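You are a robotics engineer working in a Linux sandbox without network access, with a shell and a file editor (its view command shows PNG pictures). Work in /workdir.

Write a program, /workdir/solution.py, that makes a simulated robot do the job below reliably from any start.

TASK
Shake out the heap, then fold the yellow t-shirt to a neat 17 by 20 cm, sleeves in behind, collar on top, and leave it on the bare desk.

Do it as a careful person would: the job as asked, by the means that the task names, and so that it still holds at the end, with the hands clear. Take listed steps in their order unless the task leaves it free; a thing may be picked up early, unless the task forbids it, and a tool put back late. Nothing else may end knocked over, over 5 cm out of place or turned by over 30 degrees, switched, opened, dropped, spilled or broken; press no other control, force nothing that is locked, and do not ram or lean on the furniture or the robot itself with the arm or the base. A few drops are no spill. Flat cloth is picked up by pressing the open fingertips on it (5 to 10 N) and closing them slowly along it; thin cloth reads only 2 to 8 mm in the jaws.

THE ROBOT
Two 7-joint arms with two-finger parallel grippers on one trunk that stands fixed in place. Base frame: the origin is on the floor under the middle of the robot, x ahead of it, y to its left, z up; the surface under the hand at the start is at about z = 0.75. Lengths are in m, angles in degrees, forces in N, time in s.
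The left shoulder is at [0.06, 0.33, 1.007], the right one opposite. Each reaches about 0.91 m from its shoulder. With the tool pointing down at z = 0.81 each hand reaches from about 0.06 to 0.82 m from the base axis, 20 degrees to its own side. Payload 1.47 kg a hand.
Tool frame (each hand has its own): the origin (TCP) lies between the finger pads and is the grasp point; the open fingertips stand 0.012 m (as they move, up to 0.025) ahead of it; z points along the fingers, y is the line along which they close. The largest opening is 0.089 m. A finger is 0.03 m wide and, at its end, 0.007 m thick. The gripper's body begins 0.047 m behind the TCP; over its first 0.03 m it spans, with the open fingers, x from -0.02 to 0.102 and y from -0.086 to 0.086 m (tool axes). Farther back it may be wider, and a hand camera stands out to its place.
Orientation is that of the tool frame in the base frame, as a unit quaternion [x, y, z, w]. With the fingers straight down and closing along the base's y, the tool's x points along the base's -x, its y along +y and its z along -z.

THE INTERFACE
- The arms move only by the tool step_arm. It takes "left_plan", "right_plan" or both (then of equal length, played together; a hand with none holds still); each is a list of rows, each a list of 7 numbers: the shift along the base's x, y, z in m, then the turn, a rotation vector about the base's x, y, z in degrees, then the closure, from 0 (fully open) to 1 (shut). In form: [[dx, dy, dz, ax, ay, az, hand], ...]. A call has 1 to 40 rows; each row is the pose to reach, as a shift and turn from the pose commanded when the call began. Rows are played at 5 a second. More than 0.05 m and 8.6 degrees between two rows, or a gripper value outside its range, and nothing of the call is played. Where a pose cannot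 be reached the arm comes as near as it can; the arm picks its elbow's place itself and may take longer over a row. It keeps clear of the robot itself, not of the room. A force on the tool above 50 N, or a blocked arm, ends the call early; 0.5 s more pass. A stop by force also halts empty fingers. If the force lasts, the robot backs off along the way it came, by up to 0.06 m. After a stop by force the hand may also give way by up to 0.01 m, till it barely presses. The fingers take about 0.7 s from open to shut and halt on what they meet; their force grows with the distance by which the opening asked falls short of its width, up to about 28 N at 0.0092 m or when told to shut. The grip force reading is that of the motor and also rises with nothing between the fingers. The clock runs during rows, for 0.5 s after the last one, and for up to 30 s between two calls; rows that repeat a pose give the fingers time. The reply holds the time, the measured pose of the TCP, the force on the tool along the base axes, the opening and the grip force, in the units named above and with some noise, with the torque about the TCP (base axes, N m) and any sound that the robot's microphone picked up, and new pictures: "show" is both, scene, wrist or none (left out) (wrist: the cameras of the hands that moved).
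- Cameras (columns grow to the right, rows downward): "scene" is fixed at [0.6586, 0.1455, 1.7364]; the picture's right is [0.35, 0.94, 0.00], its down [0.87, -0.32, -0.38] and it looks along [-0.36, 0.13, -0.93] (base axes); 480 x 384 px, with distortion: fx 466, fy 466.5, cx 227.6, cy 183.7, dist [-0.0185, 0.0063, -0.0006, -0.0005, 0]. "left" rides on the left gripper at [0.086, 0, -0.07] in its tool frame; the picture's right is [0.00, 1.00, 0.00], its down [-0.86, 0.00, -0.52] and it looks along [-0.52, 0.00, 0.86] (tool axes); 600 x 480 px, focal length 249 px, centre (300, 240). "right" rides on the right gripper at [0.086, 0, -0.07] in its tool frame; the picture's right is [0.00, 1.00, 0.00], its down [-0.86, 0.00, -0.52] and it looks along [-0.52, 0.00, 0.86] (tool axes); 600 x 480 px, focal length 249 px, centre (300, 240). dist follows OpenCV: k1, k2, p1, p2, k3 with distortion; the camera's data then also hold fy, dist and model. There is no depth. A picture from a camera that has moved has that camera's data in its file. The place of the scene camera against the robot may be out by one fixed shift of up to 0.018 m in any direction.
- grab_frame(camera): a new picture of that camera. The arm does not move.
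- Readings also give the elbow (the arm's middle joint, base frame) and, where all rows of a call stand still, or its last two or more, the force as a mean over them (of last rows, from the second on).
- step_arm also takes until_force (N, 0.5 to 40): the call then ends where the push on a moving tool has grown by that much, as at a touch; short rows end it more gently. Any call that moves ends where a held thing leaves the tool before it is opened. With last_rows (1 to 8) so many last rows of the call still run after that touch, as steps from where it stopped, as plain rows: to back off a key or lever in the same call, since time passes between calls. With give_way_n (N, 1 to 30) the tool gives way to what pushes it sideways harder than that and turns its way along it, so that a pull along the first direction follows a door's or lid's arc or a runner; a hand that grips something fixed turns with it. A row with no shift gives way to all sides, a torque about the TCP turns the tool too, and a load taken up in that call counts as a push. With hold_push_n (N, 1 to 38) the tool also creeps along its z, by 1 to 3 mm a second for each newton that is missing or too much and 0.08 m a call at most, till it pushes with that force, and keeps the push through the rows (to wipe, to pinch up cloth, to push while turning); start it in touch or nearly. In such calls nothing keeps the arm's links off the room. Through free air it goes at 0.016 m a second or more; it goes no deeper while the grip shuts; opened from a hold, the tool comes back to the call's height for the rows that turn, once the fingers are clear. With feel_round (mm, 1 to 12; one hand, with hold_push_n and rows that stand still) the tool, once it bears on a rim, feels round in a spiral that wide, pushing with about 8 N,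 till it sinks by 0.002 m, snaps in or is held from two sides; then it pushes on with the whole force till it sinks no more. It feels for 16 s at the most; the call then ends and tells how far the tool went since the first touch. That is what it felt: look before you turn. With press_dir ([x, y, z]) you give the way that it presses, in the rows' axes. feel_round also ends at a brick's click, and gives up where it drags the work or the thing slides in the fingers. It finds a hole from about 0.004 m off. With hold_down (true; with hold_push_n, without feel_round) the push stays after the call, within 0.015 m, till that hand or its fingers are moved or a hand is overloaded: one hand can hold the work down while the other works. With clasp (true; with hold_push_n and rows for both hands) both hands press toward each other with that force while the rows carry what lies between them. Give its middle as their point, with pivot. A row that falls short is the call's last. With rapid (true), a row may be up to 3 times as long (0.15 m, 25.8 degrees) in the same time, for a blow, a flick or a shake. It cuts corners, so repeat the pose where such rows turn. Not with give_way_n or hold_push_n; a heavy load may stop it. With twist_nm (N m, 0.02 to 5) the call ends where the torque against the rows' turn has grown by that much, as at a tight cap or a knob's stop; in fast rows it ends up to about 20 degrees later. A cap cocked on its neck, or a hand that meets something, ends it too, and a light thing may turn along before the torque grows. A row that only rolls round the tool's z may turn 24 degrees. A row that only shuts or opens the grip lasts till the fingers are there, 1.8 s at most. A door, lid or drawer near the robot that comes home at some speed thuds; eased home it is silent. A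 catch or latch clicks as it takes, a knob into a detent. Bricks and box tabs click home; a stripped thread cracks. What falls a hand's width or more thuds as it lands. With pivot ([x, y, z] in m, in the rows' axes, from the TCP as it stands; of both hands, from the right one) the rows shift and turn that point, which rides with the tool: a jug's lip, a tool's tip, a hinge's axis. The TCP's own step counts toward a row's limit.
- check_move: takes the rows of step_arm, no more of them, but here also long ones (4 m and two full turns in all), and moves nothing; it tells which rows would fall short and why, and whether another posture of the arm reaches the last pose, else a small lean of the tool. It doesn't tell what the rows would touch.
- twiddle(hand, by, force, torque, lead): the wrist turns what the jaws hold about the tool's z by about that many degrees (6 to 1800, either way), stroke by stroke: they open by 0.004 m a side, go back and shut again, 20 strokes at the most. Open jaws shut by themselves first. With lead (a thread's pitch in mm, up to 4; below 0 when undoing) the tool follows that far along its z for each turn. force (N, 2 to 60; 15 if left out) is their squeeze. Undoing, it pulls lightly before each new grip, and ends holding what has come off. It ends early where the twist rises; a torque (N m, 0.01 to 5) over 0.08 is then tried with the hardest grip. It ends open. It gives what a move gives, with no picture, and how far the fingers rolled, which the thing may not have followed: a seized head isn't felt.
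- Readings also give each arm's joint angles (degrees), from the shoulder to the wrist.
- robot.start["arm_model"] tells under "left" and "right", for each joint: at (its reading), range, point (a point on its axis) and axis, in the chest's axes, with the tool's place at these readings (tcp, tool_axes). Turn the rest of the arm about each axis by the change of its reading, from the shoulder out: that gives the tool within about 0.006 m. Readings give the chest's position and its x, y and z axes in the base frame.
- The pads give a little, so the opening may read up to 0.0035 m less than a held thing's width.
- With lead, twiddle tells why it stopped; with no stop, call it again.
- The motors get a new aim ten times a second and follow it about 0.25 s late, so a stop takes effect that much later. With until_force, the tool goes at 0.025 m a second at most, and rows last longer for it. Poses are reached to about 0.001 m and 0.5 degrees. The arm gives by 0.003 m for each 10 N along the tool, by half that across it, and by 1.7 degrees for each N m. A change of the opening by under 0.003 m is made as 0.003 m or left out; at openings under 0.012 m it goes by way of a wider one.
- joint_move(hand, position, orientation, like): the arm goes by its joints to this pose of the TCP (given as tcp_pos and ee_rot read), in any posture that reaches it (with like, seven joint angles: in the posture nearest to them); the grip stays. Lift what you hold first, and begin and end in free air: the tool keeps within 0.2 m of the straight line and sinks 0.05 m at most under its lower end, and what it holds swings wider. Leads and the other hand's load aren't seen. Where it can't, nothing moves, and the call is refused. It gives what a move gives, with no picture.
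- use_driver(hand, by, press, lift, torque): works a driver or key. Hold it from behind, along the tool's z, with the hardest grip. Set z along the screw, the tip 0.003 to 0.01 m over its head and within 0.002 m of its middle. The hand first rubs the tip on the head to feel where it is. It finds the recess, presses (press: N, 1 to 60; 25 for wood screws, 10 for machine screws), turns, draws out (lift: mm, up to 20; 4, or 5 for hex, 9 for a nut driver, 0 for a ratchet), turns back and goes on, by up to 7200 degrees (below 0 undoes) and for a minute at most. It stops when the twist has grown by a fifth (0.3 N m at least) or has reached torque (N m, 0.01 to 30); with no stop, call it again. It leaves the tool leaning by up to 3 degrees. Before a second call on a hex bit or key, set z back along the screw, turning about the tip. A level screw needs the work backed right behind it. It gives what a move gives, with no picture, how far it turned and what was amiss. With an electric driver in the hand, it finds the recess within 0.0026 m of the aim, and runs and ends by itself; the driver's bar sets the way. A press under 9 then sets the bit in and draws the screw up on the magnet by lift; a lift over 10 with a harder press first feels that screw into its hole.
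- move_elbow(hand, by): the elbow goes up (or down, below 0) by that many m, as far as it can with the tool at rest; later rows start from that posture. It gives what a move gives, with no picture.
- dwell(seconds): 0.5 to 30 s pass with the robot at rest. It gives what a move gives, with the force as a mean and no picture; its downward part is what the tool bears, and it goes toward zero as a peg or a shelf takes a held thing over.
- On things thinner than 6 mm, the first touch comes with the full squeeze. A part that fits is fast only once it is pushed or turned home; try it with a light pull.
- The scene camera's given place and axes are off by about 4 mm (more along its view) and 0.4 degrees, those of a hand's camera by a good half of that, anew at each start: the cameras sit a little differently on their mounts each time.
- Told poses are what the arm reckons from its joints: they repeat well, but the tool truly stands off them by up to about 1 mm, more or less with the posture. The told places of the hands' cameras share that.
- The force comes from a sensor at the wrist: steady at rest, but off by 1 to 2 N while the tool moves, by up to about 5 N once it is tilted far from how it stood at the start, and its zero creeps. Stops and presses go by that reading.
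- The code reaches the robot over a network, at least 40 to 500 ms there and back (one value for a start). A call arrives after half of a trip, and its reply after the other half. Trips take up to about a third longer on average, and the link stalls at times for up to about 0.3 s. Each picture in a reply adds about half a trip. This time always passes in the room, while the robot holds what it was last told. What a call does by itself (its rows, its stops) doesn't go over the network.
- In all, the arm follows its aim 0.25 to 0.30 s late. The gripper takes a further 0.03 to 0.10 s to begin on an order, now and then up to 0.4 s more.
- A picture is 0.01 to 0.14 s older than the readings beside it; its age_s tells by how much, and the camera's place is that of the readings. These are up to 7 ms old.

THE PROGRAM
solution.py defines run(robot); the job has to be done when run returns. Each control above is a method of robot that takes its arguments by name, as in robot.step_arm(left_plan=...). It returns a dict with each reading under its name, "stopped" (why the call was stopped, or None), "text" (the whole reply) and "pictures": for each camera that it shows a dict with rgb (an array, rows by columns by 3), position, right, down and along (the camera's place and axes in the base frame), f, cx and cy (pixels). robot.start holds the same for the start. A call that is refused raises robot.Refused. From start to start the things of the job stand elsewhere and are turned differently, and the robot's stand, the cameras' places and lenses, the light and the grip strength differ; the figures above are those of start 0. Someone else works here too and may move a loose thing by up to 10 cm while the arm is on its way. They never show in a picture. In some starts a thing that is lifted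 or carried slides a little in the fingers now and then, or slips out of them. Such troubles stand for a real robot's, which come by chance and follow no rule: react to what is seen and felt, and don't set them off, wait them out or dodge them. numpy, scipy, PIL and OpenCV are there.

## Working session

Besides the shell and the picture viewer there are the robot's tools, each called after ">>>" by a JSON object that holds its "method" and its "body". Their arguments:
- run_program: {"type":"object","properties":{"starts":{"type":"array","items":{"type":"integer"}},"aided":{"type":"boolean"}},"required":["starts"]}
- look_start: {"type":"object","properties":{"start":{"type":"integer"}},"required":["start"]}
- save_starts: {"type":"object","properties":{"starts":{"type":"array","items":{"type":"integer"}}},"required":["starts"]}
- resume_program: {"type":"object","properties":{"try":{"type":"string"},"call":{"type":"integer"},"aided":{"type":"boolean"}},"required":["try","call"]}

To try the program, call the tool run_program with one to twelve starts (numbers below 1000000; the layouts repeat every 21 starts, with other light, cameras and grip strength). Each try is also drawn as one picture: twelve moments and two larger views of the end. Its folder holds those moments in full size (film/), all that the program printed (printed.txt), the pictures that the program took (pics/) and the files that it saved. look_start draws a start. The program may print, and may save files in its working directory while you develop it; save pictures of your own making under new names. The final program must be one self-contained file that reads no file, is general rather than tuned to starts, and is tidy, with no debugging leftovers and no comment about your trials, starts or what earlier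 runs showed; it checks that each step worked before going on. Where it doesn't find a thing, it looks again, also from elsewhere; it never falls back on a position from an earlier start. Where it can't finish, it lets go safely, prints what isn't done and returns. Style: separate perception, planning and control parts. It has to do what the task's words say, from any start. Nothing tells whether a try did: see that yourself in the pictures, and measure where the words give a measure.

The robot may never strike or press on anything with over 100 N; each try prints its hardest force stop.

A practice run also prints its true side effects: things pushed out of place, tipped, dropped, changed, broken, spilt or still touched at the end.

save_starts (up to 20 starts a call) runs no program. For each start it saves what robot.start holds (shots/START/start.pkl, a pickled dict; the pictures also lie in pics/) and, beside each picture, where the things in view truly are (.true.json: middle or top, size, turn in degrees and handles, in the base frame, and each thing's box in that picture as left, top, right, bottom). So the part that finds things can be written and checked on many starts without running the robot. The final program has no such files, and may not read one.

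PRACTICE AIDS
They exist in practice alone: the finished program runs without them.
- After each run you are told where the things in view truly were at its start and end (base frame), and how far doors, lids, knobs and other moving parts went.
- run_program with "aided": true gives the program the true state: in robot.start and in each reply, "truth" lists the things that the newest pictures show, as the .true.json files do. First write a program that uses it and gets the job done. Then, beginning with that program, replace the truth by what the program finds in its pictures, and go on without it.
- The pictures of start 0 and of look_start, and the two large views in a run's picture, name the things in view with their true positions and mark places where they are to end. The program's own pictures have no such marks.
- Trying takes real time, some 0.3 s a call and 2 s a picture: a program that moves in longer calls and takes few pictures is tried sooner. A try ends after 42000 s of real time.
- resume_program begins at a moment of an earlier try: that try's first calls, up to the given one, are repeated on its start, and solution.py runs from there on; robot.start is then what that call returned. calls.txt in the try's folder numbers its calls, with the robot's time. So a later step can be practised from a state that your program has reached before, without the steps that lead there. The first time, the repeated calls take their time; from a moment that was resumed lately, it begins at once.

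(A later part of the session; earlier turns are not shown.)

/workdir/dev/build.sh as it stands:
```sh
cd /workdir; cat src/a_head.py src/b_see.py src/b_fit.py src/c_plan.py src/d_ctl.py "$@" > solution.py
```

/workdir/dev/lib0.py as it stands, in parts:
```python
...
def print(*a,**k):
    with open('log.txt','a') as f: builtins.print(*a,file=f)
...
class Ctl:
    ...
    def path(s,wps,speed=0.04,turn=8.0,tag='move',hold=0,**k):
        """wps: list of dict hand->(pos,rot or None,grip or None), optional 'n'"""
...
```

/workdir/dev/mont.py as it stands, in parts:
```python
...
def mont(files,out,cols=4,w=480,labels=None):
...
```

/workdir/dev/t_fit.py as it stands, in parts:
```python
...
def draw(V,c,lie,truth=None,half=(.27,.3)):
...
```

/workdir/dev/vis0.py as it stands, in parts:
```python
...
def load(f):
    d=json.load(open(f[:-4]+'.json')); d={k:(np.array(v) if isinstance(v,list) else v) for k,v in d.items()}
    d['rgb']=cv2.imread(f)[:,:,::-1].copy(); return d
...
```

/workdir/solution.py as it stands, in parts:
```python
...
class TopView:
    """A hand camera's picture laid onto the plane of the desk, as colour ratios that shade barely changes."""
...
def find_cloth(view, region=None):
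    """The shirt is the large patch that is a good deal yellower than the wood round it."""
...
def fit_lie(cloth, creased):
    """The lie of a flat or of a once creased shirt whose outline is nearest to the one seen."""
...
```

>>> {"method": "run_program", "body": {"starts": [253,276,299,323,346,368,393,399,434,448,480,500], "aided": true}}

```text
start 253: the program ran to its end; ended at 281 s after 124 calls; force stops 0; side effects: kid tee on the floor; picture: runs/010_start253/film.png
truly, at the start (base frame, m): bare desk top [0.515, -0.106, 0.75], turned -90.0 degrees; yellow t-shirt middle [0.47, 0.403, 0.784], its own corners (two of the hem, then the upper outer ends) [[0.37, 0.383, 0.753], [0.462, 0.369, 0.751], [0.53, 0.324, 0.754], [0.448, 0.502, 0.751]], the middle of its top edge [0.569, 0.433, 0.761], 23% lying open
truly, at the end (base frame, m): bare desk top [0.515, -0.106, 0.75], turned -90.0 degrees; yellow t-shirt middle [0.326, 0.097, 0.014], its own corners (two of the hem, then the upper outer ends) [[0.287, 0.053, 0.006], [0.325, 0.146, 0.002], [0.368, 0.276, 0.001], [0.285, -0.107, 0.007]], the middle of its top edge [0.411, 0.078, 0.011], 44% lying open
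lays 1

start 276: the program ran to its end; ended at 262 s after 129 calls; force stops 0; side effects: none; picture: runs/010_start276/film.png
truly, at the start (base frame, m): bare desk top [0.665, -0.156, 0.75], turned -90.0 degrees; yellow t-shirt middle [0.607, 0.289, 0.784], its own corners (two of the hem, then the upper outer ends) [[0.506, 0.295, 0.753], [0.59, 0.258, 0.751], [0.645, 0.197, 0.754], [0.611, 0.391, 0.751]], the middle of its top edge [0.711, 0.292, 0.761], 23% lying open
truly, at the end (base frame, m): bare desk top [0.665, -0.156, 0.75], turned -90.0 degrees; yellow t-shirt middle [0.474, 0.024, 0.761], its own corners (two of the hem, then the upper outer ends) [[0.423, -0.197, 0.759], [0.526, -0.1, 0.753], [0.516, 0.098, 0.762], [0.63, 0.028, 0.76]], the middle of its top edge [0.489, 0.179, 0.759], 42% lying open
lays 1

start 299: the program ran to its end; ended at 308 s after 150 calls; force stops 0; side effects: none; picture: runs/010_start299/film.png
truly, at the start (base frame, m): bare desk top [0.465, 0.244, 0.75], turned -90.0 degrees; yellow t-shirt middle [0.404, 0.718, 0.784], its own corners (two of the hem, then the upper outer ends) [[0.315, 0.667, 0.753], [0.406, 0.683, 0.751], [0.485, 0.661, 0.754], [0.352, 0.805, 0.751]], the middle of its top edge [0.488, 0.777, 0.761], 23% lying open; white box middle [0.662, 0.0, 0.825], turned -93.0 degrees; blue towel middle [0.387, -0.262, 0.771], its own corners [[0.393, -0.217, 0.753], [0.461, -0.329, 0.753], [0.392, -0.38, 0.758], [0.284, -0.177, 0.754]], 29% lying open
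truly, at the end (base frame, m): bare desk top [0.465, 0.244, 0.75], turned -90.0 degrees; yellow t-shirt middle [0.302, 0.271, 0.757], its own corners (two of the hem, then the upper outer ends) [[0.285, 0.093, 0.753], [0.435, 0.276, 0.752], [0.244, 0.505, 0.755], [0.426, 0.138, 0.751]], the middle of its top edge [0.366, 0.369, 0.752], 51% lying open; blue towel middle [0.387, -0.262, 0.771], its own corners [[0.393, -0.217, 0.753], [0.461, -0.329, 0.753], [0.392, -0.38, 0.758], [0.284, -0.177, 0.754]], 29% lying open
lays 2

start 323: the program ran to its end; ended at 356 s after 151 calls; force stops 0; side effects: none; picture: runs/010_start323/film.png
truly, at the start (base frame, m): bare desk top [0.415, 0.194, 0.75], turned -90.0 degrees; yellow t-shirt middle [0.302, 0.694, 0.784], its own corners (two of the hem, then the upper outer ends) [[0.204, 0.666, 0.753], [0.296, 0.659, 0.751], [0.368, 0.62, 0.754], [0.272, 0.791, 0.751]], the middle of its top edge [0.398, 0.731, 0.761], 23% lying open; white box middle [0.612, -0.05, 0.825], turned -93.0 degrees; thick USB cable middle [0.72, 0.166, 0.759]; camera base middle [0.784, 0.055, 0.76], turned -128.0 degrees; battery charger plug middle [0.789, 0.149, 0.755], turned 100.0 degrees; thick USB cable USB-A plug middle [0.836, 0.11, 0.784], turned -45.0 degrees
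truly, at the end (base frame, m): bare desk top [0.415, 0.194, 0.75], turned -90.0 degrees; yellow t-shirt middle [0.281, 0.264, 0.755], its own corners (two of the hem, then the upper outer ends) [[0.365, 0.284, 0.754], [0.198, 0.475, 0.751], [0.45, 0.39, 0.757], [0.188, 0.027, 0.751]], the middle of its top edge [0.386, 0.159, 0.752], 66% lying open; blue towel middle [0.337, -0.312, 0.771], its own corners [[0.343, -0.267, 0.753], [0.411, -0.379, 0.753], [0.342, -0.43, 0.758], [0.234, -0.227, 0.754]], 29% lying open
lays 2

start 346: the program ran to its end; ended at 262 s after 135 calls; force stops 0; side effects: none; picture: runs/010_start346/film.png
truly, at the start (base frame, m): bare desk top [0.715, -0.106, 0.75], turned -90.0 degrees; yellow t-shirt middle [0.648, 0.309, 0.784], its own corners (two of the hem, then the upper outer ends) [[0.547, 0.292, 0.753], [0.638, 0.275, 0.751], [0.705, 0.228, 0.754], [0.628, 0.409, 0.751]], the middle of its top edge [0.747, 0.336, 0.761], 23% lying open
truly, at the end (base frame, m): bare desk top [0.715, -0.106, 0.75], turned -90.0 degrees; yellow t-shirt middle [0.751, 0.149, 0.757], its own corners (two of the hem, then the upper outer ends) [[0.613, 0.325, 0.752], [0.564, 0.036, 0.757], [0.826, 0.02, 0.759], [0.755, 0.257, 0.765]], the middle of its top edge [0.882, 0.131, 0.756], 69% lying open
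lays 3

start 368: the program ran to its end; ended at 218 s after 107 calls; force stops 0; side effects: none; picture: runs/010_start368/film.png
truly, at the start (base frame, m): bare desk top [0.515, 0.294, 0.75], turned -90.0 degrees; yellow t-shirt middle [0.433, 0.712, 0.784], its own corners (two of the hem, then the upper outer ends) [[0.35, 0.654, 0.753], [0.439, 0.677, 0.751], [0.52, 0.663, 0.754], [0.374, 0.794, 0.751]], the middle of its top edge [0.513, 0.778, 0.761], 23% lying open; blue towel middle [0.437, -0.212, 0.771], its own corners [[0.443, -0.167, 0.753], [0.511, -0.279, 0.753], [0.442, -0.33, 0.758], [0.334, -0.127, 0.754]], 29% lying open; white box middle [0.712, 0.05, 0.825], turned -93.0 degrees
truly, at the end (base frame, m): bare desk top [0.515, 0.294, 0.75], turned -90.0 degrees; yellow t-shirt middle [0.503, 0.528, 0.757], its own corners (two of the hem, then the upper outer ends) [[0.335, 0.364, 0.752], [0.317, 0.659, 0.754], [0.603, 0.719, 0.751], [0.579, 0.333, 0.751]], the middle of its top edge [0.599, 0.548, 0.752], 78% lying open; blue towel middle [0.437, -0.212, 0.771], its own corners [[0.443, -0.167, 0.753], [0.511, -0.279, 0.753], [0.442, -0.33, 0.758], [0.334, -0.127, 0.754]], 29% lying open
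lays 3

start 393: the program ran to its end; ended at 255 s after 119 calls; force stops 0; side effects: none; picture: runs/010_start393/film.png
truly, at the start (base frame, m): bare desk top [0.565, -0.056, 0.75], turned -90.0 degrees; yellow t-shirt middle [0.534, 0.439, 0.784], its own corners (two of the hem, then the upper outer ends) [[0.432, 0.436, 0.753], [0.52, 0.407, 0.751], [0.58, 0.35, 0.754], [0.529, 0.54, 0.751]], the middle of its top edge [0.637, 0.451, 0.761], 23% lying open
truly, at the end (base frame, m): bare desk top [0.565, -0.056, 0.75], turned -90.0 degrees; yellow t-shirt middle [0.604, 0.174, 0.762], its own corners (two of the hem, then the upper outer ends) [[0.577, 0.304, 0.752], [0.422, 0.166, 0.752], [0.583, 0.085, 0.752], [0.635, 0.324, 0.76]], the middle of its top edge [0.645, 0.149, 0.752], 53% lying open
lays 3

start 399: the program ran to its end; ended at 325 s after 155 calls; force stops 0; side effects: none; picture: runs/010_start399/film.png
truly, at the start (base frame, m): bare desk top [0.515, 0.094, 0.75], turned -90.0 degrees; yellow t-shirt middle [0.451, 0.559, 0.784], its own corners (two of the hem, then the upper outer ends) [[0.359, 0.514, 0.753], [0.451, 0.524, 0.751], [0.529, 0.497, 0.754], [0.404, 0.649, 0.751]], the middle of its top edge [0.539, 0.612, 0.761], 23% lying open; white box middle [0.712, -0.15, 0.825], turned -93.0 degrees; thick USB cable middle [0.82, 0.066, 0.759]
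truly, at the end (base frame, m): bare desk top [0.515, 0.094, 0.75], turned -90.0 degrees; yellow t-shirt middle [0.377, 0.17, 0.755], its own corners (two of the hem, then the upper outer ends) [[0.306, 0.409, 0.755], [0.488, 0.219, 0.768], [0.338, -0.044, 0.76], [0.553, 0.242, 0.751]], the middle of its top edge [0.433, 0.034, 0.752], 60% lying open; blue towel middle [0.437, -0.412, 0.771], its own corners [[0.443, -0.367, 0.753], [0.511, -0.479, 0.753], [0.442, -0.53, 0.758], [0.334, -0.327, 0.754]], 29% lying open
lays 2

start 434: the program ran to its end; ended at 270 s after 141 calls; force stops 0; side effects: kid tee on the floor; picture: runs/010_start434/film.png
truly, at the start (base frame, m): bare desk top [0.515, -0.006, 0.75], turned -90.0 degrees; yellow t-shirt middle [0.468, 0.454, 0.784], its own corners (two of the hem, then the upper outer ends) [[0.377, 0.409, 0.753], [0.468, 0.418, 0.751], [0.546, 0.392, 0.754], [0.421, 0.544, 0.751]], the middle of its top edge [0.556, 0.508, 0.761], 23% lying open
truly, at the end (base frame, m): bare desk top [0.515, -0.006, 0.75], turned -90.0 degrees; yellow t-shirt middle [0.275, 0.069, 0.02], its own corners (two of the hem, then the upper outer ends) [[0.261, 0.136, 0.049], [0.268, 0.241, 0.01], [0.265, 0.181, 0.001], [0.261, -0.128, 0.007]], the middle of its top edge [0.291, -0.03, 0.001], 28% lying open
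lays 1

start 448: the program ran to its end; ended at 270 s after 116 calls; force stops 0; side effects: none; picture: runs/010_start448/film.png
truly, at the start (base frame, m): bare desk top [0.615, 0.094, 0.75], turned -90.0 degrees; yellow t-shirt middle [0.559, 0.542, 0.784], its own corners (two of the hem, then the upper outer ends) [[0.473, 0.488, 0.753], [0.563, 0.507, 0.751], [0.643, 0.489, 0.754], [0.503, 0.626, 0.751]], the middle of its top edge [0.641, 0.604, 0.761], 23% lying open
truly, at the end (base frame, m): bare desk top [0.615, 0.094, 0.75], turned -90.0 degrees; yellow t-shirt middle [0.57, 0.272, 0.756], its own corners (two of the hem, then the upper outer ends) [[0.432, 0.461, 0.752], [0.685, 0.461, 0.752], [0.755, 0.156, 0.751], [0.358, 0.19, 0.735]], the middle of its top edge [0.579, 0.114, 0.752], 88% lying open; blue towel middle [0.537, -0.412, 0.771], its own corners [[0.543, -0.367, 0.753], [0.611, -0.479, 0.753], [0.542, -0.53, 0.758], [0.434, -0.327, 0.754]], 29% lying open
lays 2

start 480: the program ran to its end; ended at 238 s after 125 calls; force stops 0; side effects: none; picture: runs/010_start480/film.png
truly, at the start (base frame, m): bare desk top [0.565, -0.106, 0.75], turned -90.0 degrees; yellow t-shirt middle [0.55, 0.36, 0.784], its own corners (two of the hem, then the upper outer ends) [[0.459, 0.314, 0.753], [0.551, 0.324, 0.751], [0.629, 0.299, 0.754], [0.502, 0.449, 0.751]], the middle of its top edge [0.638, 0.414, 0.761], 23% lying open
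truly, at the end (base frame, m): bare desk top [0.565, -0.106, 0.75], turned -90.0 degrees; yellow t-shirt middle [0.535, 0.055, 0.761], its own corners (two of the hem, then the upper outer ends) [[0.683, 0.182, 0.752], [0.657, 0.023, 0.759], [0.521, -0.107, 0.769], [0.524, 0.164, 0.756]], the middle of its top edge [0.446, 0.032, 0.763], 66% lying open
lays 3

start 500: the program ran to its end; ended at 321 s after 153 calls; force stops 0; side effects: none; picture: runs/010_start500/film.png
truly, at the start (base frame, m): bare desk top [0.665, -0.056, 0.75], turned -90.0 degrees; yellow t-shirt middle [0.616, 0.407, 0.784], its own corners (two of the hem, then the upper outer ends) [[0.524, 0.363, 0.753], [0.616, 0.371, 0.751], [0.693, 0.344, 0.754], [0.57, 0.498, 0.751]], the middle of its top edge [0.705, 0.459, 0.761], 23% lying open
truly, at the end (base frame, m): bare desk top [0.665, -0.056, 0.75], turned -90.0 degrees; yellow t-shirt middle [0.51, 0.019, 0.755], its own corners (two of the hem, then the upper outer ends) [[0.669, 0.142, 0.763], [0.433, 0.254, 0.743], [0.595, 0.02, 0.751], [0.629, -0.146, 0.758]], the middle of its top edge [0.427, -0.14, 0.741], 65% lying open
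lays 2
```

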